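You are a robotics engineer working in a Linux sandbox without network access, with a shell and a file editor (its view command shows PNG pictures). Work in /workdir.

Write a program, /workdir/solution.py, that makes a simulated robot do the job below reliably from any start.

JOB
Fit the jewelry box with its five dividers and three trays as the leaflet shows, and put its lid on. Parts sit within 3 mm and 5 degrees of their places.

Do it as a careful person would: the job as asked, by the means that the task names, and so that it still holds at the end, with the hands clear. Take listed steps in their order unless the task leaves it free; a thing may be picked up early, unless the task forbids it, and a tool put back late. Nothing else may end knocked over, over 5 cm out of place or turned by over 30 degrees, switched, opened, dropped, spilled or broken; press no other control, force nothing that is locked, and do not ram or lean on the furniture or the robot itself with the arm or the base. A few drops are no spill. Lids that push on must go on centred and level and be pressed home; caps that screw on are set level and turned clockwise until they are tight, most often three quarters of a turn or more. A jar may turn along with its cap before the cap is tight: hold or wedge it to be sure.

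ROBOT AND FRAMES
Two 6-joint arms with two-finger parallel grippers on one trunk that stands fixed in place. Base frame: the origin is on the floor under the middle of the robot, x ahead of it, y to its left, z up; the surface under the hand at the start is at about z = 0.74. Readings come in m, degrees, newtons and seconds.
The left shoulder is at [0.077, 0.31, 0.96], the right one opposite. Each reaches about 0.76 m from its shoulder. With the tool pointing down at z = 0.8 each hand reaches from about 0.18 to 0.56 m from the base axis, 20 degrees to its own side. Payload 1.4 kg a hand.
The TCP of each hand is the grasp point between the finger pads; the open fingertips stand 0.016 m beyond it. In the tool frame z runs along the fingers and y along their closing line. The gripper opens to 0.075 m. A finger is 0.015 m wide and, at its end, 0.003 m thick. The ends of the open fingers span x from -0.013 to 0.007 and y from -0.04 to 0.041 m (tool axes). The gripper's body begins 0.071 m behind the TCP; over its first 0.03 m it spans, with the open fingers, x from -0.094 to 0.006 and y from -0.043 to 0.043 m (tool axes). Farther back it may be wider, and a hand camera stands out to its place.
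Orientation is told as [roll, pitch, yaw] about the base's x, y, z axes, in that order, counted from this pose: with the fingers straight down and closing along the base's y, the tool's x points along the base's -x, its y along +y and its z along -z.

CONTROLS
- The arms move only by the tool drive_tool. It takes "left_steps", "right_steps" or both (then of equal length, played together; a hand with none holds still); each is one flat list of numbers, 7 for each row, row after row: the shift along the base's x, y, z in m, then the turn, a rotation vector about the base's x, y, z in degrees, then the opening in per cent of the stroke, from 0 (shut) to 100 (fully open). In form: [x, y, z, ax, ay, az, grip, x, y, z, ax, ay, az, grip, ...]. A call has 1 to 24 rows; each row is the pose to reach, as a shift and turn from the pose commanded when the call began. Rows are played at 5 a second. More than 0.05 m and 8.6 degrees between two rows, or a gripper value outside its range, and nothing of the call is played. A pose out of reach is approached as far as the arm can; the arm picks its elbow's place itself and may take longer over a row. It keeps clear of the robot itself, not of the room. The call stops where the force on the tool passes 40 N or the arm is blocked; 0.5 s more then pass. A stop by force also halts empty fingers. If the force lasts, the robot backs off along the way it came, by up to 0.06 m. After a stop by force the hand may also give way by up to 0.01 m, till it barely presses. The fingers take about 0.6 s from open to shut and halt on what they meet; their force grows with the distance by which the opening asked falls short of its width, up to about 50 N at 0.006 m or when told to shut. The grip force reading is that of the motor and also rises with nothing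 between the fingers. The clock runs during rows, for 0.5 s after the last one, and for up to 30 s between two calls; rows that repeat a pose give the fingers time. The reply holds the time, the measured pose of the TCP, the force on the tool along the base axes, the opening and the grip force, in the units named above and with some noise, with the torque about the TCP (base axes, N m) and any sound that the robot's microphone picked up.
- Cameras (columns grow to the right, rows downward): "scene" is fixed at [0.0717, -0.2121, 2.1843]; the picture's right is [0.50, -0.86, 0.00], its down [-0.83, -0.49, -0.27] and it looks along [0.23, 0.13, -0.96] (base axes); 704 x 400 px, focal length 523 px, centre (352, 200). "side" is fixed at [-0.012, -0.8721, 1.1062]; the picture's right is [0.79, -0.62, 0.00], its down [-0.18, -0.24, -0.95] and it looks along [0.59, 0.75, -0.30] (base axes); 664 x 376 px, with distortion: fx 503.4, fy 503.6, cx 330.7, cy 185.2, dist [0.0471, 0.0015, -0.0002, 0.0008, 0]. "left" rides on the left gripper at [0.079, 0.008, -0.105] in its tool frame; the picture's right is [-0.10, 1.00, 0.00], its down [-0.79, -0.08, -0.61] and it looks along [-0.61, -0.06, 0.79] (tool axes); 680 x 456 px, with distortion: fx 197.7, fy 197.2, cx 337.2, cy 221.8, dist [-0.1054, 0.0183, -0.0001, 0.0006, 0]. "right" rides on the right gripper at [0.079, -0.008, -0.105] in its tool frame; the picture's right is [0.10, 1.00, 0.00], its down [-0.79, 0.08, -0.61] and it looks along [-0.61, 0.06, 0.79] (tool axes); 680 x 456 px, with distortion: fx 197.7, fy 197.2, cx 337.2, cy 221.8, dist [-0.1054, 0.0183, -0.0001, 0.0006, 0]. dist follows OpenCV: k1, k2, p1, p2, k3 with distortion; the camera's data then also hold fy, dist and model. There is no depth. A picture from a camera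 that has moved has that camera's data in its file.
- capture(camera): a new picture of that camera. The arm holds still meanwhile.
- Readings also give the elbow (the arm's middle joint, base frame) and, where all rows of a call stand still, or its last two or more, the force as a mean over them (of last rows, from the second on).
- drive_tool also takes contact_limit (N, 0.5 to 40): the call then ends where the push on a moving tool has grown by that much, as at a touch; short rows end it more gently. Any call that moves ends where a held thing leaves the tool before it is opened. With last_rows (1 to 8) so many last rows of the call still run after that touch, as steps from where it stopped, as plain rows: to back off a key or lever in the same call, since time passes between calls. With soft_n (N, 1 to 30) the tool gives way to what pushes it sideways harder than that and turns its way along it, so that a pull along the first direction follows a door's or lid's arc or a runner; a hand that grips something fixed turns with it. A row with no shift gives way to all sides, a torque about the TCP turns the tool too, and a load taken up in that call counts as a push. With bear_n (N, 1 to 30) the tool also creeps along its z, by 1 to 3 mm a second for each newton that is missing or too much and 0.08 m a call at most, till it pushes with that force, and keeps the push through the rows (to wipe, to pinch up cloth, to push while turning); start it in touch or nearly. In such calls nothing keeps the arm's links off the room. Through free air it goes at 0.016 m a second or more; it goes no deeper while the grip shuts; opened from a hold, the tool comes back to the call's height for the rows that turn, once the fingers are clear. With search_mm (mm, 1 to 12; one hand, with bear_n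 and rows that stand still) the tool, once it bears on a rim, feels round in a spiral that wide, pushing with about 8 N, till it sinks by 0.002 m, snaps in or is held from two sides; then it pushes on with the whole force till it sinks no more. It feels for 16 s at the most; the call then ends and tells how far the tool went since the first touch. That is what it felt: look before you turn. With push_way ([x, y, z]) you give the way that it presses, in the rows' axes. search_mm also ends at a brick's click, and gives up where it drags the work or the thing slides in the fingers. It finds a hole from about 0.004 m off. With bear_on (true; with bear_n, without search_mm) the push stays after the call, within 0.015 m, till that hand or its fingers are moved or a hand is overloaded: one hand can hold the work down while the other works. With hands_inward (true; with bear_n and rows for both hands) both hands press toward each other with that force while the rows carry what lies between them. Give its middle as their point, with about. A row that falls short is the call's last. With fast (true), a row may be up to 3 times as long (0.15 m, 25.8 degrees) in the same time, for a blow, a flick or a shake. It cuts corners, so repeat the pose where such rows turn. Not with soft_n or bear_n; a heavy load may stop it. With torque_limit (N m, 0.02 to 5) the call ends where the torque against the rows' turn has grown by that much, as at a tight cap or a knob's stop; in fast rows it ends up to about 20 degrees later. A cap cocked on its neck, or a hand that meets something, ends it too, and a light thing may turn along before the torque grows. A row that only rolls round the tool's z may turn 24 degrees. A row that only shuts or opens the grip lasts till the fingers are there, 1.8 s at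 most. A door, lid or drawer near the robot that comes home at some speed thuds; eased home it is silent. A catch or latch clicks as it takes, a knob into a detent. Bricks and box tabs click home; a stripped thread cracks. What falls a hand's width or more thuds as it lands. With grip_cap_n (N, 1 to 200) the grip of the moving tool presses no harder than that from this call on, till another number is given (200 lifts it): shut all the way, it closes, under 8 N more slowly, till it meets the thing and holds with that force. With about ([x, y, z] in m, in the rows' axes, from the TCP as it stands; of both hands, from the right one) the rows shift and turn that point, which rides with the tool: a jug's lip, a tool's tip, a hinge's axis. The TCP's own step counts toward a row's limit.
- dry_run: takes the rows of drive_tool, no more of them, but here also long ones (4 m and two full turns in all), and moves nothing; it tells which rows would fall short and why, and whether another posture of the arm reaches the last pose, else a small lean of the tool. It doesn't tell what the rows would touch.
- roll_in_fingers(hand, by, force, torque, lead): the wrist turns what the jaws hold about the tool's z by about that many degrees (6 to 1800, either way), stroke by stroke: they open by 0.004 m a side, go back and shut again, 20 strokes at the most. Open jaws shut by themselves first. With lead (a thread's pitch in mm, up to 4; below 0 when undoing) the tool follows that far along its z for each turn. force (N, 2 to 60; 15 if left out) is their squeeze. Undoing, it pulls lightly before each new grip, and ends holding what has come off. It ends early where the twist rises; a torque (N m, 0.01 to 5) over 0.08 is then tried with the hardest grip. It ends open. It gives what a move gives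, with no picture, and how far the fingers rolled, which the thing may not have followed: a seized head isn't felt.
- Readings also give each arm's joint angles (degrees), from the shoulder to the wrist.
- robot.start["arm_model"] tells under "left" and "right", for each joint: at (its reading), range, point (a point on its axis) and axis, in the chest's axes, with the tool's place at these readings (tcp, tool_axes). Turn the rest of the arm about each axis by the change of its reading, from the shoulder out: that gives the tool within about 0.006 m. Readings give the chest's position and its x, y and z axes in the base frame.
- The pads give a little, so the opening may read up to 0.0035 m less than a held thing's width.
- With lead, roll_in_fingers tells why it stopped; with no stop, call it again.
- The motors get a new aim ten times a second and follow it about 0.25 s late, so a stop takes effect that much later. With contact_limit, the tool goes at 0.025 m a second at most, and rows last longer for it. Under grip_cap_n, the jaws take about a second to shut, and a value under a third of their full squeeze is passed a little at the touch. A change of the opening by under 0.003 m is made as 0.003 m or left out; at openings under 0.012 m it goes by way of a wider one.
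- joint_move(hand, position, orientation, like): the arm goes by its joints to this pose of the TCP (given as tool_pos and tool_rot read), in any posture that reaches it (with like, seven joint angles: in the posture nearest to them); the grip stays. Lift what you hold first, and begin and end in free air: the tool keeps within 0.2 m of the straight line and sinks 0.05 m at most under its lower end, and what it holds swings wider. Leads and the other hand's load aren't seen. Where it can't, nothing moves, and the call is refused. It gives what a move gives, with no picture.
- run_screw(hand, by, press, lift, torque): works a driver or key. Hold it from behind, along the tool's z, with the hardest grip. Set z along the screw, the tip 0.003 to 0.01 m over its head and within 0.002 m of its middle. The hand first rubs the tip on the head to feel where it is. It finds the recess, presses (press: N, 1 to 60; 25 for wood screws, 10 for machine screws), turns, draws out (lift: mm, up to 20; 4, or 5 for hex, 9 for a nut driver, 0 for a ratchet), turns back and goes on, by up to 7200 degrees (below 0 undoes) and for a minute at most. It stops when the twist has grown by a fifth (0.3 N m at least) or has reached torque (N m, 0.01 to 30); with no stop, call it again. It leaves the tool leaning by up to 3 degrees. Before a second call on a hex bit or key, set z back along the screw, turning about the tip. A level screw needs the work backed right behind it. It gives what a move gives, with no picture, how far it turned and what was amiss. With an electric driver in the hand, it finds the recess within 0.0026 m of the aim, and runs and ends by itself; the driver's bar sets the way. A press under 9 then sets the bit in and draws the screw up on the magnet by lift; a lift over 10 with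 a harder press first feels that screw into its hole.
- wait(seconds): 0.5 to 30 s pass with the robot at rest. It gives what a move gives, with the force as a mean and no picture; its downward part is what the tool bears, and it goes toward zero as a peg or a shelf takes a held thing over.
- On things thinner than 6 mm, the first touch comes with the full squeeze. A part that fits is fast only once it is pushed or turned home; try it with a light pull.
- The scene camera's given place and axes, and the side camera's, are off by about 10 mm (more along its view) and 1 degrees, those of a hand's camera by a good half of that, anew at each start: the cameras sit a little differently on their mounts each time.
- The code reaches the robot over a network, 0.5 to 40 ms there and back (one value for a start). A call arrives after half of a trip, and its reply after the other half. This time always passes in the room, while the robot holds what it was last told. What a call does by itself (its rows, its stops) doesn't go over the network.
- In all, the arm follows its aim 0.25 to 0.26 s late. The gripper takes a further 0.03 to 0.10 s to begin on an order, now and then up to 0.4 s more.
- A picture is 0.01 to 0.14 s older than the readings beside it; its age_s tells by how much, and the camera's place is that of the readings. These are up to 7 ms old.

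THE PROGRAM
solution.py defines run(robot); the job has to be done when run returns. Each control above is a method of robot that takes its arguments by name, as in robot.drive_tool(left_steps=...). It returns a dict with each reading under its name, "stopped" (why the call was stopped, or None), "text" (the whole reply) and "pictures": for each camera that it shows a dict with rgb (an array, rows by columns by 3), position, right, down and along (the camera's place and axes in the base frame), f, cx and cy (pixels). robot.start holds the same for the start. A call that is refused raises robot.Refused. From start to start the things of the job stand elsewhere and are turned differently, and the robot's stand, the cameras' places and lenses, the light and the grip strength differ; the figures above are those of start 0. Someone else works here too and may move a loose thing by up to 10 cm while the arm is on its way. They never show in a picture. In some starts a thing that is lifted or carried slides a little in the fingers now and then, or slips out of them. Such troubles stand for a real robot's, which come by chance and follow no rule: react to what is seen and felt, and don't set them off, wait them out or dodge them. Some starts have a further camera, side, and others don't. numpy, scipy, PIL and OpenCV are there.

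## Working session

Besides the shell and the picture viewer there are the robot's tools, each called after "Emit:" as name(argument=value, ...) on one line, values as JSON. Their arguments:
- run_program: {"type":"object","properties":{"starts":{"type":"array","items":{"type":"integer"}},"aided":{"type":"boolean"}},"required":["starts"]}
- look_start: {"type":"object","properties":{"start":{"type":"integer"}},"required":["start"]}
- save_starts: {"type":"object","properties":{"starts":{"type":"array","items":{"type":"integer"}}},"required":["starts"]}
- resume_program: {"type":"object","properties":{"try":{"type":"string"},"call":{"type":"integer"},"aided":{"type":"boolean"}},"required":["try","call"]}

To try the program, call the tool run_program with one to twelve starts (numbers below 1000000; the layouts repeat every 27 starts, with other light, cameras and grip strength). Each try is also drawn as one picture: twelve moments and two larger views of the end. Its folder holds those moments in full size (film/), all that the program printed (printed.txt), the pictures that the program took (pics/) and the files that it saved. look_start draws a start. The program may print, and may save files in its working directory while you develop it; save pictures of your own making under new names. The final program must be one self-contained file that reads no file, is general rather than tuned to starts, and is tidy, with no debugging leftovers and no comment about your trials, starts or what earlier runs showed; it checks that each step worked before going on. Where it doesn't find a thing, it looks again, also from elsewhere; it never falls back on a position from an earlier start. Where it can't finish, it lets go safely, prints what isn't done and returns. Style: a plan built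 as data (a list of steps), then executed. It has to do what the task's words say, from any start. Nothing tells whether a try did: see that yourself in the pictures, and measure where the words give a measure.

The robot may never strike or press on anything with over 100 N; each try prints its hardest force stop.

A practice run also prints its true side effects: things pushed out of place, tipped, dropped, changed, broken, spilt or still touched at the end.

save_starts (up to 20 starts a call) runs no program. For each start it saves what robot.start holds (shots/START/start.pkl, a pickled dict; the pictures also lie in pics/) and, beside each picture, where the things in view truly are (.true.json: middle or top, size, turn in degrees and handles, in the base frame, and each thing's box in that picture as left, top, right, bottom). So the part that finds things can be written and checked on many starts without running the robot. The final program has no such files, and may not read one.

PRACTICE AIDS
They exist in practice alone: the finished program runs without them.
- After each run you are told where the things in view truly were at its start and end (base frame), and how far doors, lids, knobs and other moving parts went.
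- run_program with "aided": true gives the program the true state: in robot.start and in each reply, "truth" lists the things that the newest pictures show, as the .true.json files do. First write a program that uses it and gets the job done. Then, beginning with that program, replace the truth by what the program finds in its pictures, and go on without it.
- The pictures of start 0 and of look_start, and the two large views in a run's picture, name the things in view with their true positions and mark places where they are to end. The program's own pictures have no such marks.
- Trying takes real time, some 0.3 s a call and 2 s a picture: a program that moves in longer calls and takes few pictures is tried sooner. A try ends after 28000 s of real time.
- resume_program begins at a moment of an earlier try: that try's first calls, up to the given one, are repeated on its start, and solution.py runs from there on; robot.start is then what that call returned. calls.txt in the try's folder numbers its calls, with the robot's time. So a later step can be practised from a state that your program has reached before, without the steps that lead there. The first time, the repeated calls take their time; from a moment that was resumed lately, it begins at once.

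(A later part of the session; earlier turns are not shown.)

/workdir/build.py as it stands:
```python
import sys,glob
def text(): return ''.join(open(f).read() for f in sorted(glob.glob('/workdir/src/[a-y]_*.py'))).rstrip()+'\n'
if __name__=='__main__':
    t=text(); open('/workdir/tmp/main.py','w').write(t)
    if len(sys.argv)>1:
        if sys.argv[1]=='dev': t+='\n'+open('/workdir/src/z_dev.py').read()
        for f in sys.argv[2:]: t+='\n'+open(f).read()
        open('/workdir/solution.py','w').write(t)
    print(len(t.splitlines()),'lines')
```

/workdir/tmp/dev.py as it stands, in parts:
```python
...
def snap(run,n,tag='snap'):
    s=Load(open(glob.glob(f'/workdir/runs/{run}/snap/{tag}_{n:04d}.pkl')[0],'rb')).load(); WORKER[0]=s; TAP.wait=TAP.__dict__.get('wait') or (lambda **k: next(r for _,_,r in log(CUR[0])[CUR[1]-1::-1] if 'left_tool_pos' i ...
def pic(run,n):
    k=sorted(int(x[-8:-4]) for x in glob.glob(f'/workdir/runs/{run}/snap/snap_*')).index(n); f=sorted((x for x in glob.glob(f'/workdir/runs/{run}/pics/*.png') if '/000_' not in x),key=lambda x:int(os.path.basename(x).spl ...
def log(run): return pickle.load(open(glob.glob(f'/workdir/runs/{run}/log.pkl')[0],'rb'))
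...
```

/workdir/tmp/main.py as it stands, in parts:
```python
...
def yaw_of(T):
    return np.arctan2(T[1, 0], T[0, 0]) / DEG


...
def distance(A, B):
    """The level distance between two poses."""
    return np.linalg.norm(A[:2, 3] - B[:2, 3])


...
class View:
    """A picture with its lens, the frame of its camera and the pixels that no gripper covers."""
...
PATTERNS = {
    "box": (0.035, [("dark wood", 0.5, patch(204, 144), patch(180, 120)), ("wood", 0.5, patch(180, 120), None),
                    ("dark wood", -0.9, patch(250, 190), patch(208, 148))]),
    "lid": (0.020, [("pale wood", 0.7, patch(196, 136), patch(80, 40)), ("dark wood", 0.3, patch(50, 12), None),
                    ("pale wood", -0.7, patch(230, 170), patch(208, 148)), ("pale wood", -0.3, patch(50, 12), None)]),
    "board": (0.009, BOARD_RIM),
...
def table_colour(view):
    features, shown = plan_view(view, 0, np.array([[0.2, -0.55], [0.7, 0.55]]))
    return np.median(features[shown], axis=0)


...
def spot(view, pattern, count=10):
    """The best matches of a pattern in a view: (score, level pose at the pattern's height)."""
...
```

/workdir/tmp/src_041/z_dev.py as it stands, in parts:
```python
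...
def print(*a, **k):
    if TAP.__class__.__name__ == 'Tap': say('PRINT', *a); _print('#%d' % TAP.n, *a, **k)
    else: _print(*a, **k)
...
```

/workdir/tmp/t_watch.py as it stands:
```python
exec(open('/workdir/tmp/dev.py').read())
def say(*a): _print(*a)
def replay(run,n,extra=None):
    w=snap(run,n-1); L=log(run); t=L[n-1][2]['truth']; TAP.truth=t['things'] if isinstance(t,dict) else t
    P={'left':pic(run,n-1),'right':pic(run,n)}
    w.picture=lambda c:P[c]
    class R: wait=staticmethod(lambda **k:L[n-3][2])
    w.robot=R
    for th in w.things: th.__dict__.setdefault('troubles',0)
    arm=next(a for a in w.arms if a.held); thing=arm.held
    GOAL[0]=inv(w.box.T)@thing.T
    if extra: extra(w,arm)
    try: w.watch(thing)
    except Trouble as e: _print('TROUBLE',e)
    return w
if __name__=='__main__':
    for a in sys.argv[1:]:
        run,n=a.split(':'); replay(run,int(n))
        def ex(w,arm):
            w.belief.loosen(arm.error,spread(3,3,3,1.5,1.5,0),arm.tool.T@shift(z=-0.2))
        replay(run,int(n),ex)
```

```bash
cd /workdir && cat src/d_spot.py src/f_things.py; ls runs/044_start196 runs/044_start196/film; ls runs/044_start196/pics | tail -60 | head -5
```

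```text
# ---------------------------------------------------------------- finding things from afar

CELL = 2.5 * MM
WORKSPACE = np.array([[0.17, -0.74], [0.86, 0.74]])

# How surfaces look from above against the table: least and greatest lightness, warmth and greenness.
LOOKS = {
    "dark wood": ((-4, 0.4, -0.6), (-0.4, 1.9, 0.05)),
    "pale wood": ((0.38, -0.15, -0.35), (2.2, 0.9, 0.2)),
    "lath": ((-0.4, -0.45, -0.35), (2.2, 0.9, 0.2)),    # also has to be narrow, and lighter than what lies beside it
    "red wood": ((-1.5, 0.6, -1.2), (0.8, 2.6, 0.5)),
    "red": ((-3, 1.0, -2.5), (-0.4, 3.5, -0.65)),
    "green": ((-3, -1.0, 0.4), (-0.3, 0.6, 2.5)),
    "blue": ((-3, -3.5, -1.6), (-0.3, -1.05, -0.2)),
    "board": ((-1.5, -1.1, -0.2), (0.6, -0.26, 0.22)),
    "table": ((-1.5, -0.22, -0.2), (0.6, 0.2, 0.2)),
    "wood": ((-4, 0.35, -2.5), (1.5, 3.5, 0.5)),
}


def patch(length, width, x=0, y=0):
    return x, y, length, width


BOARD_RIM = [("board", 1, patch(280, 320), patch(230, 270)), ("table", -1, patch(280, 320), patch(230, 270)),
             ("board", -1, patch(320, 360), patch(282, 322))]

# For each kind of thing the height at which its pattern is drawn, and its parts: (look, weight, patch, hole in it).
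PATTERNS = {
    "box": (0.035, [("dark wood", 0.5, patch(204, 144), patch(180, 120)), ("wood", 0.5, patch(180, 120), None),
                    ("dark wood", -0.9, patch(250, 190), patch(208, 148))]),
    "lid": (0.020, [("pale wood", 0.7, patch(196, 136), patch(80, 40)), ("dark wood", 0.3, patch(50, 12), None),
                    ("pale wood", -0.7, patch(230, 170), patch(208, 148)), ("pale wood", -0.3, patch(50, 12), None)]),
    "board": (0.009, BOARD_RIM),
    "rack": (0.009, BOARD_RIM + [("lath", 0.5, patch(12, 170, x), None) for x in both(34.5)]),
    **{colour: (0.014, [(colour, 0.4, patch(44, 44, 0, 28), None), (colour, 0.4, patch(44, 44, 0, -28), None),
                        ("red wood", 0.2, patch(60, 118), patch(50, 108)),
                        (colour, -0.8, patch(84, 142), patch(62, 120))])
       for colour in TRAYS},
    **{kind: (0.034, [("lath", 0.35, patch(length, 6), None), ("pale wood", 0.15, patch(length, 6), None),
                      ("lath", 0.5, patch(length - 4, 6), patch(0.7 * length, 8)),
                      ("lath", -0.7, patch(length, 48), patch(length, 32)),
                      ("lath", -0.6, patch(length + 56, 8), patch(length + 8, 8)),
                      ("pale wood", -0.7, patch(length, 110), patch(length, 32))])
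       for kind, length in (("long", 182), ("short", 122))},
}
ENOUGH = {"board": 0.2, "rack": 0.3, "lid": 0.48}


def plan_view(view, height, region=WORKSPACE):
    """The picture's features laid onto a level plane, and where the picture shows that plane."""
    x, y = np.meshgrid(*(np.arange(a, b, CELL) for a, b in region.T), indexing="ij")
    points = apply(inv(view.camera.T), np.dstack([x, y, np.full_like(x, TABLE + height)]))
    pixels = view.pixels(points)
    return sample(view.features, pixels), view.shows(pixels) & (unit(points)[..., 2] > 0.35)


def table_colour(view):
    features, shown = plan_view(view, 0, np.array([[0.2, -0.55], [0.7, 0.55]]))
    return np.median(features[shown], axis=0)


def likeness(features, look):
    low, high = np.array(LOOKS[look], np.float32)
    alike = (np.minimum(features - low, high - features) / np.float32([0.5, 0.4, 0.25]) + 0.5).clip(0, 1).prod(-1)
    if look == "lath":
        disc = cv2.getStructuringElement(cv2.MORPH_ELLIPSE, (15, 15))
        alike *= (2 * cv2.morphologyEx(features[..., 0], cv2.MORPH_TOPHAT, disc) - 0.4).clip(0, 1)
    return alike


def stencil(area, hole, yaw, half):
    x, y = np.mgrid[-half:half + 1, -half:half + 1] * CELL / MM
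    cos, sin = np.cos(yaw * DEG), np.sin(yaw * DEG)
    u, v = x * cos + y * sin, y * cos - x * sin

    def inside(cx, cy, length, width):
        return (np.minimum(length / 2 - abs(u - cx), width / 2 - abs(v - cy)) * MM / CELL + 0.5).clip(0, 1)
    mask = inside(*area) * (1 - inside(*hole) if hole else 1)
    return (mask / mask.sum()).astype(np.float32)


def spot(view, pattern, count=10):
    """The best matches of a pattern in a view: (score, level pose at the pattern's height)."""
    height, parts = pattern
    features, shown = plan_view(view, height)
    maps = {look: likeness(features - view.white, look) * shown.astype(np.float32) for look, *_ in parts}
    half = int(max(np.hypot(area[2], area[3]) for _, _, area, _ in parts) / 2 * MM / CELL) + 1
    yaws = np.arange(0, 180, 4.0)
    scores = np.array([sum(cv2.filter2D(maps[look], -1, sum(weight * stencil(area, hole, yaw, half)
                                                            for name, weight, area, hole in parts if name == look),
                                        borderType=cv2.BORDER_CONSTANT) for look in maps) for yaw in yaws])
    found, best = [], scores.max(0)
    for _ in range(count):
        i, j = np.unravel_index(best.argmax(), best.shape)
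        k = scores[:, i, j].argmax()
        a, b, c = scores[[k - 1, k, (k + 1) % len(yaws)], i, j]
        yaw = yaws[k] + 2 * (a - c) / min(a - 2 * b + c, -1e-9)
        found.append((b, flat(*(WORKSPACE[0] + np.array([i, j]) * CELL), TABLE + height, yaw)))
        taken = stencil(patch(1.3 * parts[0][2][2], 2 * max(parts[0][2][3], 24)), None, yaw, 2 * half)
        mark = np.zeros_like(best)
        mark[i, j] = 1
        best[cv2.filter2D(mark, -1, taken / taken.max(), borderType=cv2.BORDER_CONSTANT) > 0.5] = -1
    return found


# ---------------------------------------------------------------- the things of the job

@dataclass(frozen=True)
class Kind:
    name: str
    shape: Shape
    stand: float    # height of its foot above the table at the start (mm)
    slack: tuple    # doubt of that height (mm) and of its tilt about x and y (degrees)
    grips: tuple = ()   # fingertip point x, y, z (mm), the tool's yaw, the width held (mm), reluctance
    pitch: float = 0    # the forward lean of the tool that suits it best
    ledges: tuple = ()  # heights over its place (mm) at which it can catch on the way in
    leeway: tuple = (5, 5, 3)   # how far off it may seem to sit along its axes (mm); grooves and walls hold it closer


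TRAY_GRIPS = ((0, 0, 8, 0, 6, 0), *((0, y, 8, 0, 4, 3) for y in both(56)),
              *((x, y, 8, 90, 4, 3) for x in both(27) for y in both(28)))
BOX_GRIPS = tuple((x, y, z, 90 * (y == 0), 11, reluctance) for x, y in ((0, 64.5), (0, -64.5), (94.5, 0), (-94.5, 0))
                  for z, reluctance in ((42, 0), (56, 5)))
KINDS = {kind.name: kind for kind in (
    Kind("box", box_shape(), 0, (0.5, 0.15, 0.15), BOX_GRIPS, 10),
    Kind("rack", rack_shape(), 0, (0.5, 0.15, 0.15)),
    Kind("board", Shape([BOARD]), 0, (0.5, 0.15, 0.15)),
    Kind("long", divider_shape(183, SHORT_GROOVES, (0, 13.1), (13.1, DIVIDER_HEIGHT)), 9, (0.5, 3, 0.3),
         ((0, 0, 9, 0, 6, 0),), 0, (54,)),
    Kind("short", divider_shape(123, LONG_GROOVES, (14.3, DIVIDER_HEIGHT), (0, 14.3)), 9, (0.5, 3, 0.3),
         ((-3, 0, 13, 0, 6, 0),), 0, (54, 28, 14)),
    *(Kind(colour, tray_shape(colour), 5, (4, 4, 6), TRAY_GRIPS, 10, (26, 18), (2.4, 5, 3))
      for colour in TRAYS),
    Kind("lid", lid_shape(), 6, (4, 2.5, 3), ((0, 0, 16, 0, 14, 0), (0, 0, 16, 90, 60, 2)), 15, (5,), (3.5, 3.5, 3.6)),
)}
COUNTS = {"box": 1, "rack": 1, "board": 1, "long": 2, "short": 3, "red": 1, "green": 1, "blue": 1, "lid": 1}
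END_GRIPS = {"long": (56, 70, 82), "short": (52, 45)}
OFF_MIDDLE = {"long": 30, "short": 5}   # how far along a divider the fingers may be from their best place in the box
ROLLS = dict.fromkeys(DIVIDERS, (0, *(side * roll for roll in range(3, 25, 3) for side in (-1, 1))))


class Thing(Frame):
    """Its parent is None while it lies loose, a tool frame while held, and the box once it is put in."""

    def __init__(self, kind):
        super().__init__()
        self.kind, self.shape = kind, kind.shape
        self.located = self.fallen = False
        self.place = self.lost_at = None
        self.troubles = 0

    def level(self):
        """The level pose under its middle, at the height of its pattern."""
        x, y, _ = apply(self.T, self.shape.bounds.mean(0))
        return flat(x, y, TABLE + PATTERNS[self.kind.name][0], yaw_of(self.T))

    def gaps(self, points):
        return gaps(self.shape, self.T, points)

    def overlaps(self, thing, T, margin=0):
        """Whether another thing at the pose T reaches into this one, seen from above."""
        return self.gaps(footprint(thing.shape, T)).min() < margin

    def top(self):
        return TABLE + 0.14 if self.fallen else apply(self.T, self.shape.corners)[:, 2].max()


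@dataclass
class Grasp:
    arm: Arm
    tool: np.ndarray    # the tool's pose in the thing's frame once it is held
    width: float
    roll: float         # how far the tool leans sideways from that pose while it takes the thing
    cost: float

    def taking(self, T):
        tips = shift(z=10 * MM)
        return T @ self.tool @ tips @ turn("x", self.roll) @ inv(tips)

    def opening(self, extra):
        return min(self.width + extra * MM, STROKE)

    @property
    def upright(self):
        """Whether the fingers reach down over the thing from its top."""
        return self.tool[2, 2] < -0.6 and not self.by_edges

    @property
    def by_edges(self):
        """Whether a divider is held from top edge to bottom edge."""
        return abs(self.tool[2, 1]) > 0.3


def grip_pose(x, y, z, yaw, pitch):
    z += 8 * abs(np.sin(pitch * DEG))
    return flat(x * MM, y * MM, z * MM, yaw) @ turn("y", -pitch) @ DOWN @ shift(3 * MM, 0, -16 * MM)


def rolled(degrees):
    """A divider's turn about its middle line."""
    middle = shift(z=DIVIDER_HEIGHT / 2 * MM)
    return middle @ turn("x", degrees) @ inv(middle)


def holds(kind, T):
    """The ways to hold a kind of thing that rests at T: (tool pose in its frame, width, cost)."""
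    frame, grips, roll = np.eye(4), kind.grips, roll_of(T)
    if kind.name in DIVIDERS and abs(roll) > 30:
        # One that has tipped over is taken across, near an end, so that the other hand can take its middle.
        frame = rolled(-roll if abs(roll) < 150 else 180)
        corners = apply(inv(frame), kind.shape.corners) / MM
        z = corners[:, 2].min() + (2.2 if abs(roll) < 150 else 12)
        grips = [(side * x, 0, z, 0, np.ptp(corners[:, 1]), 0) for x in END_GRIPS[kind.name] for side in (-1, 1)]
        grips += [(-3, *grips[0][1:5], -3)] * int(abs(roll) < 60)
    for (x, y, z, yaw, width, cost), half, pitch in itertools.product(grips, HALF_TURNS, range(0, 51, 5)):
        tool = frame @ half @ grip_pose(x, y, z, yaw, pitch)
        in_the_way = grips is not kind.grips and x < -10
        yield tool, width * MM, cost + 4 * in_the_way + ((pitch - kind.pitch) / 15) ** 2


def is_askew(T):
    return T[2, 2] < np.cos(12 * DEG)


def footprint(shape, T, step=0.012):
    """Points round the foot of a shape's bounding box."""
    (x0, y0, _), (x1, y1, _) = shape.bounds
    corners = np.array([[x0, y0, 0], [x1, y0, 0], [x1, y1, 0], [x0, y1, 0], [x0, y0, 0]])
    sides = [np.linspace(a, b, int(np.linalg.norm(b - a) / step) + 2) for a, b in zip(corners, corners[1:])]
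    return apply(T, np.concatenate(sides + [np.zeros((1, 3))]))


def gaps(shape, T, points):
    """The level distances of points from a shape's bounding box (negative inside)."""
    return (abs(apply(inv(T), points)[..., :2]) - shape.bounds[1, :2]).max(-1)


runs/044_start196:
calls.txt
film
film.png
log.pkl
pics
printed.txt
say.txt
snap
solution.py

runs/044_start196/film:
00_0s.png
01_59s.png
02_114s.png
03_177s.png
04_273s.png
05_417s.png
06_639s.png
07_795s.png
08_925s.png
09_1039s.png
10_1192s.png
11_1353s.png
838_right.json
838_right.png
848_left.json
848_left.png
849_right.json
```

```bash
cd /workdir && ls runs/044_start196/pics | awk -F_ '$1>=805 && $1<=816' ; cat tmp/t_b.py | head -40; python tmp/t_b.py 044_start196 795 816 box lid; cat tmp/dev.py; ls runs/044_start196/snap | head -80 | tr '\n' ' '
```

```text
810_right.json
810_right.png
815_right.json
815_right.png
exec(open('/workdir/tmp/dev.py').read())
run=sys.argv[1]; L=pickle.load(open(f'/workdir/runs/{run}/log.pkl','rb'))
ks=[int(x[-8:-4]) for x in sorted(glob.glob(f'/workdir/runs/{run}/snap/snap_*'))]
for n in [k for k in ks if int(sys.argv[2])<=k<=int(sys.argv[3])]:
    w=Load(open(f'/workdir/runs/{run}/snap/snap_{n:04d}.pkl','rb')).load()
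    t=L[n-1][2].get('truth'); t=t['things'] if isinstance(t,dict) else t
    out=[]
    for th in w.things:
        nm={'box':'jewelry box','lid':'jewelry box lid'}.get(th.kind.name,th.kind.name)
        c=[x for x in t if (x['name']==nm if nm.startswith('jew') else x['name'].startswith(nm))]
        if c and th.located and th.kind.name in sys.argv[4:]:
            mid=apply(th.T,th.shape.bounds.mean(0)); d=min((mid-np.array(x['centre']) for x in c),key=np.linalg.norm)
            out.append(f'{th.kind.name}{d/MM}')
    print(n,L[n-1][1].get('camera'),' '.join(out),*[f'{a.hand[0]}err{between(a.read,a.tool.T)/U6} sd{np.sqrt(np.diag(w.belief.P)[w.belief.slots[a.error]])/U6}' for a in w.arms[1:]])
798 left box[1.6 6.1 1. ] lid[2.6 6.1 1. ] rerr[  8.9 -12.1 -15.7  -6.5   3.9   3.2] sd[2.8 3.1 1.3 0.4 0.5 0.5]
799 right box[1.6 6.1 1. ] lid[2.6 6.1 1. ] rerr[  8.9 -12.1 -15.7  -6.5   3.9   3.2] sd[2.8 3.1 1.3 0.4 0.5 0.5]
802 left box[1.6 6.2 1. ] lid[1.3 6.  0.9] rerr[  9.3 -11.6 -15.7  -6.5   3.8   3.2] sd[2.7 3.  0.9 0.3 0.4 0.5]
803 right box[1.6 6.2 1. ] lid[1.3 6.  0.9] rerr[  9.3 -11.6 -15.7  -6.5   3.8   3.2] sd[2.7 3.  0.9 0.3 0.4 0.5]
809 left box[1.7 6.5 1. ] lid[1.1 5.9 1.3] rerr[  9.5 -11.6 -15.4  -6.5   3.7   3.3] sd[4.5 4.7 3.  1.1 1.1 0.8]
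810 right box[1.7 6.5 1. ] lid[1.1 5.9 1.3] rerr[  9.5 -11.6 -15.4  -6.5   3.7   3.3] sd[4.5 4.7 3.  1.1 1.1 0.8]
813 scene box[1.6 6.9 1. ] lid[-1.5  5.   3.3] rerr[ 1.7 -4.6 -5.2 -1.9  4.1  4.3] sd[5.8 6.  4.7 1.6 1.6 1. ]
814 scene box[ 394.  -641.5    0. ] rerr[ 1.7 -4.6 -5.2 -1.9  4.1  4.3] sd[5.8 6.  4.7 1.6 1.6 1. ]
import sys,pickle,glob,json,os
src=open('/workdir/tmp/main.py').read()+'\n'+open('/workdir/src/z_dev.py').read()
exec(compile(src,'devsol','exec'),globals())
sys.path.insert(0,'/workdir/tmp')
from mont import mont
class _T: n=0; t=0; truth=[]
TAP=_T()
Worker.failures=0; CUR=[0,0]
def snap(run,n,tag='snap'):
    s=Load(open(glob.glob(f'/workdir/runs/{run}/snap/{tag}_{n:04d}.pkl')[0],'rb')).load(); WORKER[0]=s; TAP.wait=TAP.__dict__.get('wait') or (lambda **k: next(r for _,_,r in log(CUR[0])[CUR[1]-1::-1] if 'left_tool_pos' in r)); CUR[:]=run,n; return s
def pic(run,n):
    k=sorted(int(x[-8:-4]) for x in glob.glob(f'/workdir/runs/{run}/snap/snap_*')).index(n); f=sorted((x for x in glob.glob(f'/workdir/runs/{run}/pics/*.png') if '/000_' not in x),key=lambda x:int(os.path.basename(x).split('_')[0]))[k]; d=json.load(open(f[:-3]+'json')); d['rgb']=cv2.imread(f)[...,::-1].copy(); d['name']=f.split('_')[-1][:-4]; return d
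def log(run): return pickle.load(open(glob.glob(f'/workdir/runs/{run}/log.pkl')[0],'rb'))
def overlay(p,view,fits,scale=2):
    im=cv2.resize(p['rgb'][...,::-1],None,fx=scale,fy=scale,interpolation=cv2.INTER_CUBIC)
    for e,f,ex in fits:
        px,n,_=e.project(view,f.M); o,w=edge_offsets(view,e,px,n,1.5)
        for q,a,b in zip(px,o,w): cv2.circle(im,tuple(np.round(((q+.5)*scale-.5)*8).astype(int).tolist()),7,(0,255,0) if b>0 and abs(a)<.8 else (0,0,255),-1,cv2.LINE_AA,3)
    return im
exam_0817.pkl exam_0823.pkl exam_0951.pkl exam_0964.pkl exam_0977.pkl exam_0990.pkl exam_1003.pkl exam_1016.pkl exam_1029.pkl exam_1046.pkl seat_0061.pkl seat_0148.pkl seat_0234.pkl seat_0325.pkl seat_0415.pkl seat_0507.pkl seat_0591.pkl seat_0669.pkl seat_0766.pkl snap_0002.pkl snap_0005.pkl snap_0010.pkl snap_0012.pkl snap_0017.pkl snap_0020.pkl snap_0031.pkl snap_0039.pkl snap_0042.pkl snap_0045.pkl snap_0056.pkl snap_0061.pkl snap_0064.pkl snap_0067.pkl snap_0068.pkl snap_0076.pkl snap_0077.pkl snap_0083.pkl snap_0084.pkl snap_0099.pkl snap_0100.pkl snap_0119.pkl snap_0120.pkl snap_0125.pkl snap_0126.pkl snap_0129.pkl snap_0132.pkl snap_0143.pkl snap_0148.pkl snap_0150.pkl snap_0154.pkl snap_0155.pkl snap_0165.pkl snap_0166.pkl snap_0172.pkl snap_0173.pkl snap_0181.pkl snap_0182.pkl snap_0201.pkl snap_0202.pkl snap_0207.pkl snap_0208.pkl snap_0212.pkl snap_0214.pkl snap_0217.pkl snap_0229.pkl snap_0234.pkl snap_0236.pkl snap_0239.pkl snap_0240.pkl snap_0250.pkl snap_0251.pkl snap_0257.pkl snap_0258.pkl snap_0265.pkl snap_0266.pkl snap_0293.pkl snap_0294.pkl snap_0299.pkl snap_0300.pkl snap_0303.pkl 
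```

```bash
cd /workdir && ls runs/044_start196/pics | grep scene.png | tr '\n' ' '; cat > tmp/t_s196.py <<'E'
exec(open('/workdir/tmp/dev.py').read())
w=snap('044_start196',813); p=pic('044_start196',813); print(p['name'])
view=View(p,w.scene); view.white=table_colour(view)
for name in ('box','lid'):
    for s,T in spot(view,PATTERNS[name])[:5]: print(name,round(float(s),2),T[:2,3].round(3),round(yaw_of(T)))
cv2.imwrite('/workdir/tmp/v.png',cv2.resize(p['rgb'][...,::-1],None,fx=2,fy=2,interpolation=cv2.INTER_CUBIC))
E
python build.py >/dev/null; python tmp/t_s196.py
```

```text
000_scene.png 002_scene.png 1002_scene.png 1003_scene.png 1016_scene.png 1029_scene.png 1042_scene.png 1055_scene.png 1068_scene.png 1081_scene.png 1098_scene.png 864_scene.png 865_scene.png scene
box 0.58 [ 0.8 -0.6] 0
box 0.5 [ 0.4 -0.6] 92
box 0.44 [ 0.6 -0.6] 0
box 0.4 [0.5 0.7] 164
box 0.4 [0.8 0.5] 124
lid 0.94 [0.4 0.1] 92
lid 0.48 [0.8 0.1] 76
lid 0.33 [ 0.8 -0. ] 87
lid 0.27 [ 0.8 -0.5] 1
lid 0.26 [ 0.5 -0.5] 122
```

View /workdir/tmp/v.png

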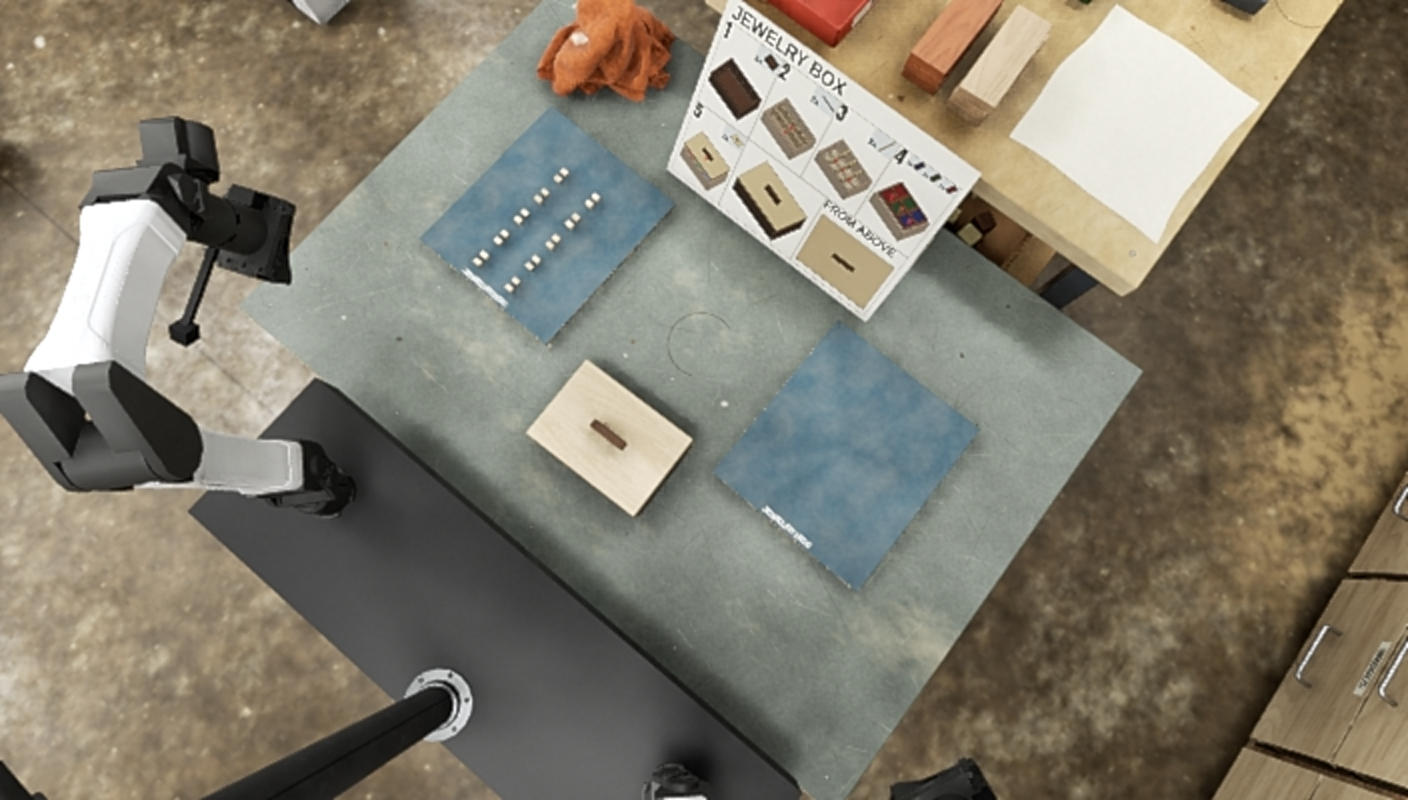

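```bash
cd /workdir && grep -H "lid does not sit" runs/0[3-4]*/say.txt runs/02[5-9]*/say.txt 2>/dev/null | cut -c1-120; ls -d runs/04* | tr '\n' ' '; cat tmp/t_w3.py; df -h /workdir | tail -1
```

```text
runs/034_start134/say.txt:#1112 PRINT put the lid on: the lid does not sit in its place
runs/044_start196/say.txt:#810 PRINT put the lid on: the lid does not sit in its place
runs/040_start169 runs/041_start1000 runs/041_start1001 runs/041_start1002 runs/041_start1003 runs/041_start1004 runs/041_start1005 runs/041_start1006 runs/041_start1007 runs/041_start1008 runs/041_start1009 runs/041_start1010 runs/041_start1011 runs/042_start179 runs/042_start180 runs/042_start181 runs/042_start182 runs/042_start183 runs/042_start184 runs/042_start185 runs/042_start186 runs/042_start187 runs/042_start188 runs/042_start189 runs/042_start190 runs/043_start21 runs/044_start191 runs/044_start192 runs/044_start193 runs/044_start194 runs/044_start195 runs/044_start196 runs/044_start209 runs/044_start212 runs/044_start217 runs/044_start219 runs/044_start224 runs/044_start244 import sys; A=sys.argv[1:]; sys.argv=sys.argv[:1]
exec(open('/workdir/tmp/t_watch.py').read())
for a in A:
    run,n=a.split(':'); replay(run,int(n))
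/dev/vda        252G   20G   62G  25% /
```

```bash
cd /workdir && cat > tmp/t_boxs.py <<'E'
exec(open('/workdir/tmp/dev.py').read())
import re
# box score at the true place in every scene picture taken later in a run
for d in sorted(glob.glob('/workdir/runs/0[2-4]*')):
    run=os.path.basename(d)
    if not os.path.exists(d+'/log.pkl') or not os.path.exists(d+'/snap') or not os.path.exists(d+'/pics'): continue
    try: L=log(run)
    except Exception as e: continue
    ns=[i+1 for i,(nm,k,r) in enumerate(L) if k.get('camera')=='scene']
    done=set()
    for n in ns:
        try:
            w=snap(run,n)
            k=sum(t.parent is w.box for t in w.things)
            if k<6 or k in done: continue
            p=pic(run,n)
            if p['name']!='scene': continue
        except Exception as e: continue
        done.add(k)
        view=View(p,w.scene); view.white=table_colour(view)
        f=spot(view,PATTERNS['box'])
        near=[s for s,T in f if distance(T,w.box.T)<0.04]; far=[(round(float(s),2),(T[:2,3]*1000).round().tolist()) for s,T in f if distance(T,w.box.T)>=0.04][:2]
        print(run,n,'parts',k,'held',[a.held.kind.name for a in w.arms if a.held],'near',np.round(near,2).tolist(),'far',far,flush=True)
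E
timeout 550 python tmp/t_boxs.py
```

```text
020_start1 670 parts 8 held [] near [0.6700000166893005] far [(0.59, [785.0, -638.0]), (0.49, [565.0, -622.0])]
020_start10 690 parts 8 held [] near [0.6200000047683716] far [(0.56, [272.0, -505.0]), (0.54, [755.0, -507.0])]
020_start13 680 parts 6 held [] near [0.7300000190734863] far [(0.65, [328.0, -670.0]), (0.65, [755.0, -678.0])]
020_start13 906 parts 8 held [] near [0.2800000011920929] far [(0.66, [755.0, -675.0]), (0.66, [335.0, -670.0])]
020_start22 686 parts 8 held [] near [0.7200000286102295] far [(0.61, [495.0, -670.0]), (0.56, [692.0, -525.0])]
020_start25 783 parts 8 held [] near [0.5600000023841858] far [(0.56, [272.0, -585.0]), (0.55, [725.0, -582.0])]
020_start4 583 parts 7 held [] near [0.7200000286102295] far [(0.61, [755.0, -655.0]), (0.55, [410.0, -658.0])]
020_start4 746 parts 8 held [] near [0.30000001192092896] far [(0.61, [755.0, -655.0]), (0.55, [400.0, -652.0])]
020_start8 572 parts 6 held [] near [0.8700000047683716] far [(0.59, [755.0, -582.0]), (0.51, [385.0, -585.0])]
020_start8 801 parts 8 held [] near [0.5699999928474426] far [(0.59, [755.0, -588.0]), (0.5, [420.0, -590.0])]
021_start1 783 parts 8 held [] near [0.6899999976158142] far [(0.57, [755.0, -668.0]), (0.49, [568.0, -615.0])]
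021_start10 717 parts 7 held [] near [0.6899999976158142] far [(0.55, [272.0, -500.0]), (0.54, [755.0, -505.0])]
021_start5 900 parts 8 held ['lid'] near [0.7400000095367432] far [(0.59, [465.0, 675.0]), (0.53, [788.0, 460.0])]
022_start72 777 parts 8 held ['lid'] near [0.75] far [(0.66, [755.0, -580.0]), (0.53, [483.0, -578.0])]
022_start80 656 parts 7 held [] near [0.8399999737739563] far [(0.6, [785.0, -562.0]), (0.54, [800.0, 535.0])]
025_start101 666 parts 7 held [] near [0.7699999809265137] far [(0.55, [242.0, -600.0]), (0.51, [798.0, 520.0])]
029_start100 766 parts 8 held [] near [0.699999988079071] far [(0.61, [755.0, 640.0]), (0.59, [480.0, -670.0])]
029_start106 761 parts 8 held [] near [0.6899999976158142] far [(0.57, [785.0, -620.0]), (0.52, [408.0, -617.0])]
032_start123 600 parts 6 held [] near [0.8799999952316284] far [(0.63, [755.0, -575.0]), (0.56, [272.0, -575.0])]
032_start125 646 parts 6 held [] near [0.8999999761581421] far [(0.63, [565.0, -668.0]), (0.62, [430.0, -668.0])]
034_start131 870 parts 7 held [] near [0.8500000238418579] far [(0.57, [272.0, 582.0]), (0.53, [575.0, 665.0])]
034_start134 763 parts 6 held [] near [0.8100000023841858] far [(0.55, [240.0, -555.0]), (0.53, [588.0, -668.0])]
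034_start134 886 parts 7 held [] near [0.7699999809265137] far [(0.55, [242.0, -555.0]), (0.52, [798.0, 548.0])]
034_start134 1012 parts 8 held [] near [0.6800000071525574] far [(0.55, [242.0, -555.0]), (0.52, [800.0, 548.0])]
034_start136 636 parts 6 held [] near [0.8199999928474426] far [(0.6, [785.0, -617.0]), (0.54, [485.0, -590.0])]
034_start136 758 parts 7 held [] near [0.7799999713897705] far [(0.6, [785.0, -617.0]), (0.53, [485.0, -588.0])]
034_start136 880 parts 8 held [] near [0.7200000286102295] far [(0.6, [785.0, -620.0]), (0.53, [483.0, -590.0])]
034_start137 780 parts 8 held [] near [0.699999988079071] far [(0.61, [755.0, -530.0]), (0.54, [285.0, -525.0])]
034_start138 775 parts 8 held [] near [0.6499999761581421] far [(0.6, [290.0, -670.0]), (0.6, [538.0, -678.0])]
034_start139 738 parts 6 held [] near [0.8700000047683716] far [(0.62, [445.0, -665.0]), (0.6, [625.0, -668.0])]
034_start139 937 parts 8 held [] near [0.7599999904632568] far [(0.62, [440.0, -665.0]), (0.6, [575.0, -665.0])]
037_start146 1209 parts 7 held [] near [0.8500000238418579] far [(0.58, [785.0, -610.0]), (0.52, [798.0, 478.0])]
037_start147 743 parts 6 held ['green'] near [0.8700000047683716] far [(0.56, [460.0, 668.0]), (0.56, [785.0, -662.0])]
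037_start149 768 parts 8 held [] near [0.699999988079071] far [(0.56, [780.0, -602.0]), (0.55, [240.0, -600.0])]
037_start152 694 parts 7 held [] near [0.8299999833106995] far [(0.69, [755.0, -678.0]), (0.63, [478.0, -675.0])]
038_start160 665 parts 7 held [] near [0.8199999928474426] far [(0.58, [755.0, -585.0]), (0.51, [513.0, -585.0])]
038_start163 686 parts 7 held [] near [0.8100000023841858] far [(0.55, [705.0, -585.0]), (0.53, [473.0, -668.0])]
039_start167 781 parts 7 held [] near [0.8399999737739563] far [(0.61, [452.0, 673.0]), (0.58, [788.0, -652.0])]
039_start170 683 parts 6 held [] near [0.8500000238418579] far [(0.62, [755.0, -582.0]), (0.53, [272.0, -582.0])]
039_start172 924 parts 7 held [] near [0.7599999904632568] far [(0.54, [272.0, -518.0]), (0.53, [645.0, -520.0])]
039_start174 840 parts 6 held [] near [0.8799999952316284] far [(0.58, [755.0, -628.0]), (0.55, [430.0, 688.0])]
039_start175 887 parts 8 held [] near [0.7599999904632568] far [(0.61, [505.0, -678.0]), (0.6, [755.0, -670.0])]
039_start176 1168 parts 8 held [] near [0.7400000095367432] far [(0.54, [272.0, -572.0]), (0.53, [548.0, -670.0])]
042_start180 581 parts 6 held [] near [0.6499999761581421] far [(0.59, [755.0, -575.0]), (0.53, [272.0, -572.0])]
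042_start180 1035 parts 8 held ['lid'] near [0.5799999833106995] far [(0.58, [755.0, -572.0]), (0.53, [373.0, -668.0])]
042_start185 811 parts 8 held [] near [0.7200000286102295] far [(0.61, [755.0, 578.0]), (0.59, [272.0, 580.0])]
042_start190 707 parts 6 held ['green'] near [0.8600000143051147] far [(0.61, [755.0, -582.0]), (0.5, [382.0, -580.0])]
044_start196 813 parts 9 held [] near [0.27000001072883606] far [(0.58, [755.0, -578.0]), (0.5, [402.0, -607.0])]
044_start196 814 parts 8 held [] near [0.5799999833106995] far [(0.5, [402.0, -607.0]), (0.44, [582.0, -607.0])]
```

```bash
cd /workdir && cat tmp/x_res.py; cat src/z_dev.py | head -140; sed -n '860,866p' runs/044_start196/calls.txt | cut -c1-200
```

```text
def _run(robot):
    import json
    at = np.array(robot.start['pictures']['scene']['position'])
    run_, n_, k_ = min((l.split() for l in open('/workdir/tmp/res.txt')), key=lambda l: np.linalg.norm(at - json.load(open(f'/workdir/runs/{l[0]}/pics/000_scene.json' if os.path.exists(f'/workdir/runs/{l[0]}/pics/000_scene.json') else sorted(__import__('glob').glob(f'/workdir/runs/{l[0]}/pics/*_scene.json'))[0]))['position']))
    TAP.n = int(n_)
    w = Load(open(f'/workdir/runs/{run_}/snap/snap_{int(n_):04d}.pkl', 'rb')).load(); WORKER[0] = w
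    for t in w.things:
        t.__dict__.setdefault('troubles', 0)
    w.shoot(*w.arms)
    left = list(PLAN[int(k_):])
    try: w.recover()
    except Trouble as e: print(e)
    while left and carry_out(w, *left[0]): left.pop(0)
    carry_out(w, "clear the hands", Worker.finish, ())
    print("not done: " + "; ".join(step[0] for step in left) if left else "done")

# ======== dev hooks
import pickle, time, sys, os, traceback
np.set_printoptions(precision=1, suppress=True, linewidth=200)
U6 = spread(1, 1, 1, 1, 1, 1)
class Tap:
    def __init__(s, r):
        s.r, s.start, s.Refused, s.n, s.truth, s.log, s.t = r, r.start, r.Refused, 0, {}, [], 0
    def __getattr__(s, name):
        if name.startswith('__'): raise AttributeError(name)
        def call(**k):
            if time.time() - T0 > 2700: raise TimeoutError('dev cap')
            s.n += 1; r = getattr(s.r, name)(**k); s.t = r.get('time_s', s.t); s.last = r
            tr = r.get('truth') or []
            s.truth = tr['things'] if isinstance(tr, dict) else tr
            s.log.append((name, k, {a: b for a, b in r.items() if a != 'pictures'}))
            if r.get('stopped') or 'sound' in r.get('text', '').lower() or 'hear' in r.get('text', '').lower(): say('!!', r['stopped'], [l for l in r['text'].splitlines() if 'sound' in l.lower() or 'hear' in l.lower()])
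            return r
        return call
TAP = None; T0 = time.time()
OUT = []
def say(*a):
    OUT.append(' '.join(['#%d' % TAP.n] + [str(x) for x in a]))
    if TAP.__class__.__name__ != 'Tap': __builtins__['print'](OUT[-1]) if isinstance(__builtins__, dict) else __builtins__.print(OUT[-1])
    else: open('say.txt', 'a').write(OUT[-1] + '\n')
_print = print
def print(*a, **k):
    if TAP.__class__.__name__ == 'Tap': say('PRINT', *a); _print('#%d' % TAP.n, *a, **k)
    else: _print(*a, **k)
def wrap(cls, name, before=None, after=None):
    f = getattr(cls, name)
    def g(s, *a, **k):
        if before: before(s, *a, **k)
        r = f(s, *a, **k)
        if after: after(s, r, *a, **k)
        return r
    setattr(cls, name, g)
    for i, st in enumerate(PLAN):
        if st[1] is f: PLAN[i] = (st[0], g, st[2])
FITS = []
_fe = fit_edges
def fit_edges(view, edges, expected, doubt, around=None):
    f = _fe(view, edges, expected, doubt, around); FITS.append((edges, f, expected)); return f
class Dump(pickle.Pickler):
    def persistent_id(s, o):
        if isinstance(o, type) and o.__name__ in ('Worker', 'Arm', 'Frame', 'Belief', 'Thing', 'Grasp', 'View', 'Tap'): return 'class', o.__name__
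        if isinstance(o, Kind): return 'kind', o.name
        if isinstance(o, Shape): return 'shape', next(k for k in KINDS if KINDS[k].shape is o)
        if isinstance(o, Tap): return 'tap', ''
class Load(pickle.Unpickler):
    def persistent_load(s, p): return {'class': lambda n: globals()[n], 'kind': KINDS.get, 'shape': lambda n: KINDS[n].shape, 'tap': lambda n: TAP}[p[0]](p[1])
def snapshot(s, tag):
    views = [a.view for a in s.arms]
    for a in s.arms: a.view = None
    os.makedirs('snap', exist_ok=True)
    with open('snap/%s_%04d.pkl' % (tag, TAP.n), 'wb') as f: Dump(f).dump(s)
    for a, v in zip(s.arms, views): a.view = v
_pic = Cell.picture
def picture(s, camera):
    p = _pic(s, camera); snapshot(s, 'snap'); return p
Cell.picture = picture
_search = Cell.search
def search(s, view, thing, **k):
    f = _search(s, view, thing, **k)
    SEARCH.append('-' if f is None else '%.2f/%d/s%.0f' % (f.agreement, len([e for e, g, _ in FITS if g is f][0].points), f.surprise)); return f
Cell.search = search
_match = Cell.match
def match(s, arm, thing, **k):
    SEARCH.clear(); r = _match(s, arm, thing, **k)
    NOTE.append(arm.hand[0].upper() + ':' + thing.kind.name + ('X' if r == 0 else ' ' if r else '?') + '>'.join(SEARCH))
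    return r
Cell.match = match
NOTE = []; SEARCH = []; GOAL = [None]
def rel(s, thing):
    return between(GOAL[0], inv(s.box.T) @ thing.T) / U6
TRUE = {'long': 'long', 'short': 'short', 'red': 'red', 'green': 'green', 'blue': 'blue', 'lid': 'jewelry box lid'}
def err(s, thing):
    b = [x for x in TAP.truth if x['name'] == 'jewelry box']; c = [x for x in TAP.truth if x['name'].startswith(TRUE[thing.kind.name])]
    if not b or not c: return ''
    mid = apply(thing.T, thing.shape.bounds.mean(0)) - apply(s.box.T, s.box.shape.bounds.mean(0))
    d = min((np.subtract(x['centre'], b[0]['centre']) for x in c), key=lambda d: np.linalg.norm(d - mid))
    y = b[0]['yaw'] + 180 * round((yaw_of(s.box.T) - b[0]['yaw']) / 180)
    return 'ERR %s' % ((mid @ s.box.T[:3, :3] - d @ turn('z', y)[:3, :3]) / MM)
def noted(name):
    f = getattr(Worker, name)
    def g(s, *a):
        NOTE.clear(); FITS.clear()
        try: return f(s, *a)
        finally: say(name, ' '.join(NOTE), *(['rel', rel(s, a[0]), err(s, a[0])] if name == 'watch' else []))
    setattr(Worker, name, g)
noted('look'); noted('watch')
def a_exam(s, r, t, T, eye): say('examined', t.kind.name, 'at', T[:2, 3] / MM, t.located, apply(t.T, t.shape.bounds.mean(0)) / MM, 'tilt %.0f' % (np.arccos(min(1, t.T[2, 2])) / DEG), NOTE[-1:], err(s, t), [(x['centre'], x['tilt']) for x in TAP.truth if x['name'].startswith(TRUE[t.kind.name])])
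VERDICTS = []
wrap(Cell, 'weigh', None, lambda s, r, *a: VERDICTS.append(r))
def a_likely(s, r, t, lies, views):
    say('verdicts', len(lies), len(views), ' '.join('%.0f/%.2f(r%.0f p%.0f z%.0f)' % (e, a, roll_of(S), np.arcsin(S[2, 0]) / DEG, apply(S, t.shape.bounds.mean(0))[2] / MM) for e, a, S in sorted(VERDICTS, key=lambda v: -v[0])[:7])); VERDICTS.clear(); FITS.clear()
wrap(Cell, 'likeliest', None, a_likely)
wrap(Cell, 'examine', lambda s, t, *a: snapshot(s, 'exam'), a_exam)
wrap(Worker, 'meeting', None, lambda s, r, g: say('meeting none') if r is None else say('meeting', g.hand, r[0][:3, 3] / MM, joints_for(g.hand, r[0])[0], 'taker', joints_for(r[1].arm.hand, r[1].taking(r[0] @ g.held.local))[0], 'gap %.0f' % (ball_gap(g.balls(r[0])[:-2], r[1].arm.balls(r[1].taking(r[0] @ g.held.local))[:-2]) / MM)))
def b_seat(s, arm, place, *a): GOAL[0] = place; snapshot(s, 'seat')
wrap(Worker, 'recover', lambda s: GOAL.__setitem__(0, None))
wrap(Worker, 'seat', b_seat, lambda s, r, *a: GOAL.__setitem__(0, None))
def b_put(s, *a): GOAL[0] = None; say('==== put_in', a, 't=%.0f real=%.0f' % (TAP.t, time.time() - T0)); snapshot(s, 'step')
def true_rel(s, *_):
    if not TAP.truth: return
    b = [x for x in TAP.truth if x['name'] == 'jewelry box']
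    if b:
        B = flat(*b[0]['centre'][:2], TABLE, b[0]['yaw'])
        say('truth', [(x['name'][:5], *(apply(inv(B), np.array(x['centre'])) / MM).round(1).tolist(), x['tilt']) for x in TAP.truth if x is not b[0] and np.hypot(*np.subtract(x['centre'], b[0]['centre'])[:2]) < .08])
wrap(Worker, 'put_in', b_put, true_rel)
wrap(Worker, 'approach', lambda s, t, g: say('approach', t.kind.name, g.arm.hand, 'pitch %.0f roll %d w %.1f cost %.1f' % (np.arccos(-g.tool[2, 2]) / DEG, g.roll, g.width / MM, g.cost), t.T[:3, 3] / MM, '%.0f' % yaw_of(t.T)))
wrap(Worker, 'grip', None, lambda s, g, t, c: say('gripped w %.1f' % (g.arm.width / MM), 'miss', as_step(inv(g.taking(t.T)) @ g.arm.tool.T) / U6, 'err', between(g.arm.read, g.arm.tool.T) / U6))
wrap(Worker, 'set_aside', lambda s, t, *a, **k: say('set_aside', t.kind.name))
wrap(Worker, 'sees_hold', None, lambda s, r, a: say('hold', as_step(inv(FINGERTIPS) @ a.held.local @ a.grasp.tool @ FINGERTIPS) / U6, 'w %.1f' % (a.width / MM)))
wrap(Worker, 'slide_box', lambda s, B: say('slide', s.box.T[:2, 3] / MM, '%.0f' % yaw_of(s.box.T), '->', B[:2, 3] / MM, '%.0f' % yaw_of(B)), lambda s, r, B: say('box at', s.box.T[:3, 3] / MM, '%.0f' % yaw_of(s.box.T)))
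wrap(Cell, 'survey', None, lambda s, r: say('survey', ' '.join('%s(%.0f,%.0f,%.0f)' % (t.kind.name, *t.T[:2, 3] / MM, yaw_of(t.T)) if t.located else t.kind.name + '?' for t in s.things if t.parent is None)))
TRACE = []
def a_play(a, r, aims, **k):
    if GOAL[0] is not None and a.held: d = rel(WORKER[0], a.held); TRACE.append('%.1f,%.1f,%.1f|%.1f f%.1f' % (d[0], d[1], d[2], d[5], a.push(-UP)))
wrap(Arm, 'play', None, a_play)
def a_lower(a, r, *x, **k):
    if GOAL[0] is not None and a.held and (VERBOSE or not r or k.get('patience')): say('   lower', r, len(TRACE), ' ; '.join(TRACE[-(7 if k.get('patience') else 2):]), 'F', np.array(TAP.last.get(a.hand + '_force', 0)))
    TRACE.clear()
wrap(Arm, 'lower', None, a_lower)
wrap(Arm, 'wiggle', lambda *a: say('   wiggle'))
WORKER = [None]; VERBOSE = False
wrap(Worker, '__init__', None, lambda s, r, *a: WORKER.__setitem__(0, s))
_run = run
def run(robot):
    global TAP
    TAP = Tap(robot)
    try: _run(TAP)
    except Exception as e: say(traceback.format_exc()); print('CRASH', repr(e)[:150])
    finally: pickle.dump(TAP.log, open('log.pkl', 'wb')); print('end t=%.0f real=%.0f' % (TAP.t, time.time() - T0))
860 945.0 s drive_tool
861 945.7 s drive_tool
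862 946.4 s drive_tool
863 947.1 s drive_tool
864 947.9 s drive_tool
865 948.6 s drive_tool
866 949.7 s drive_tool
```

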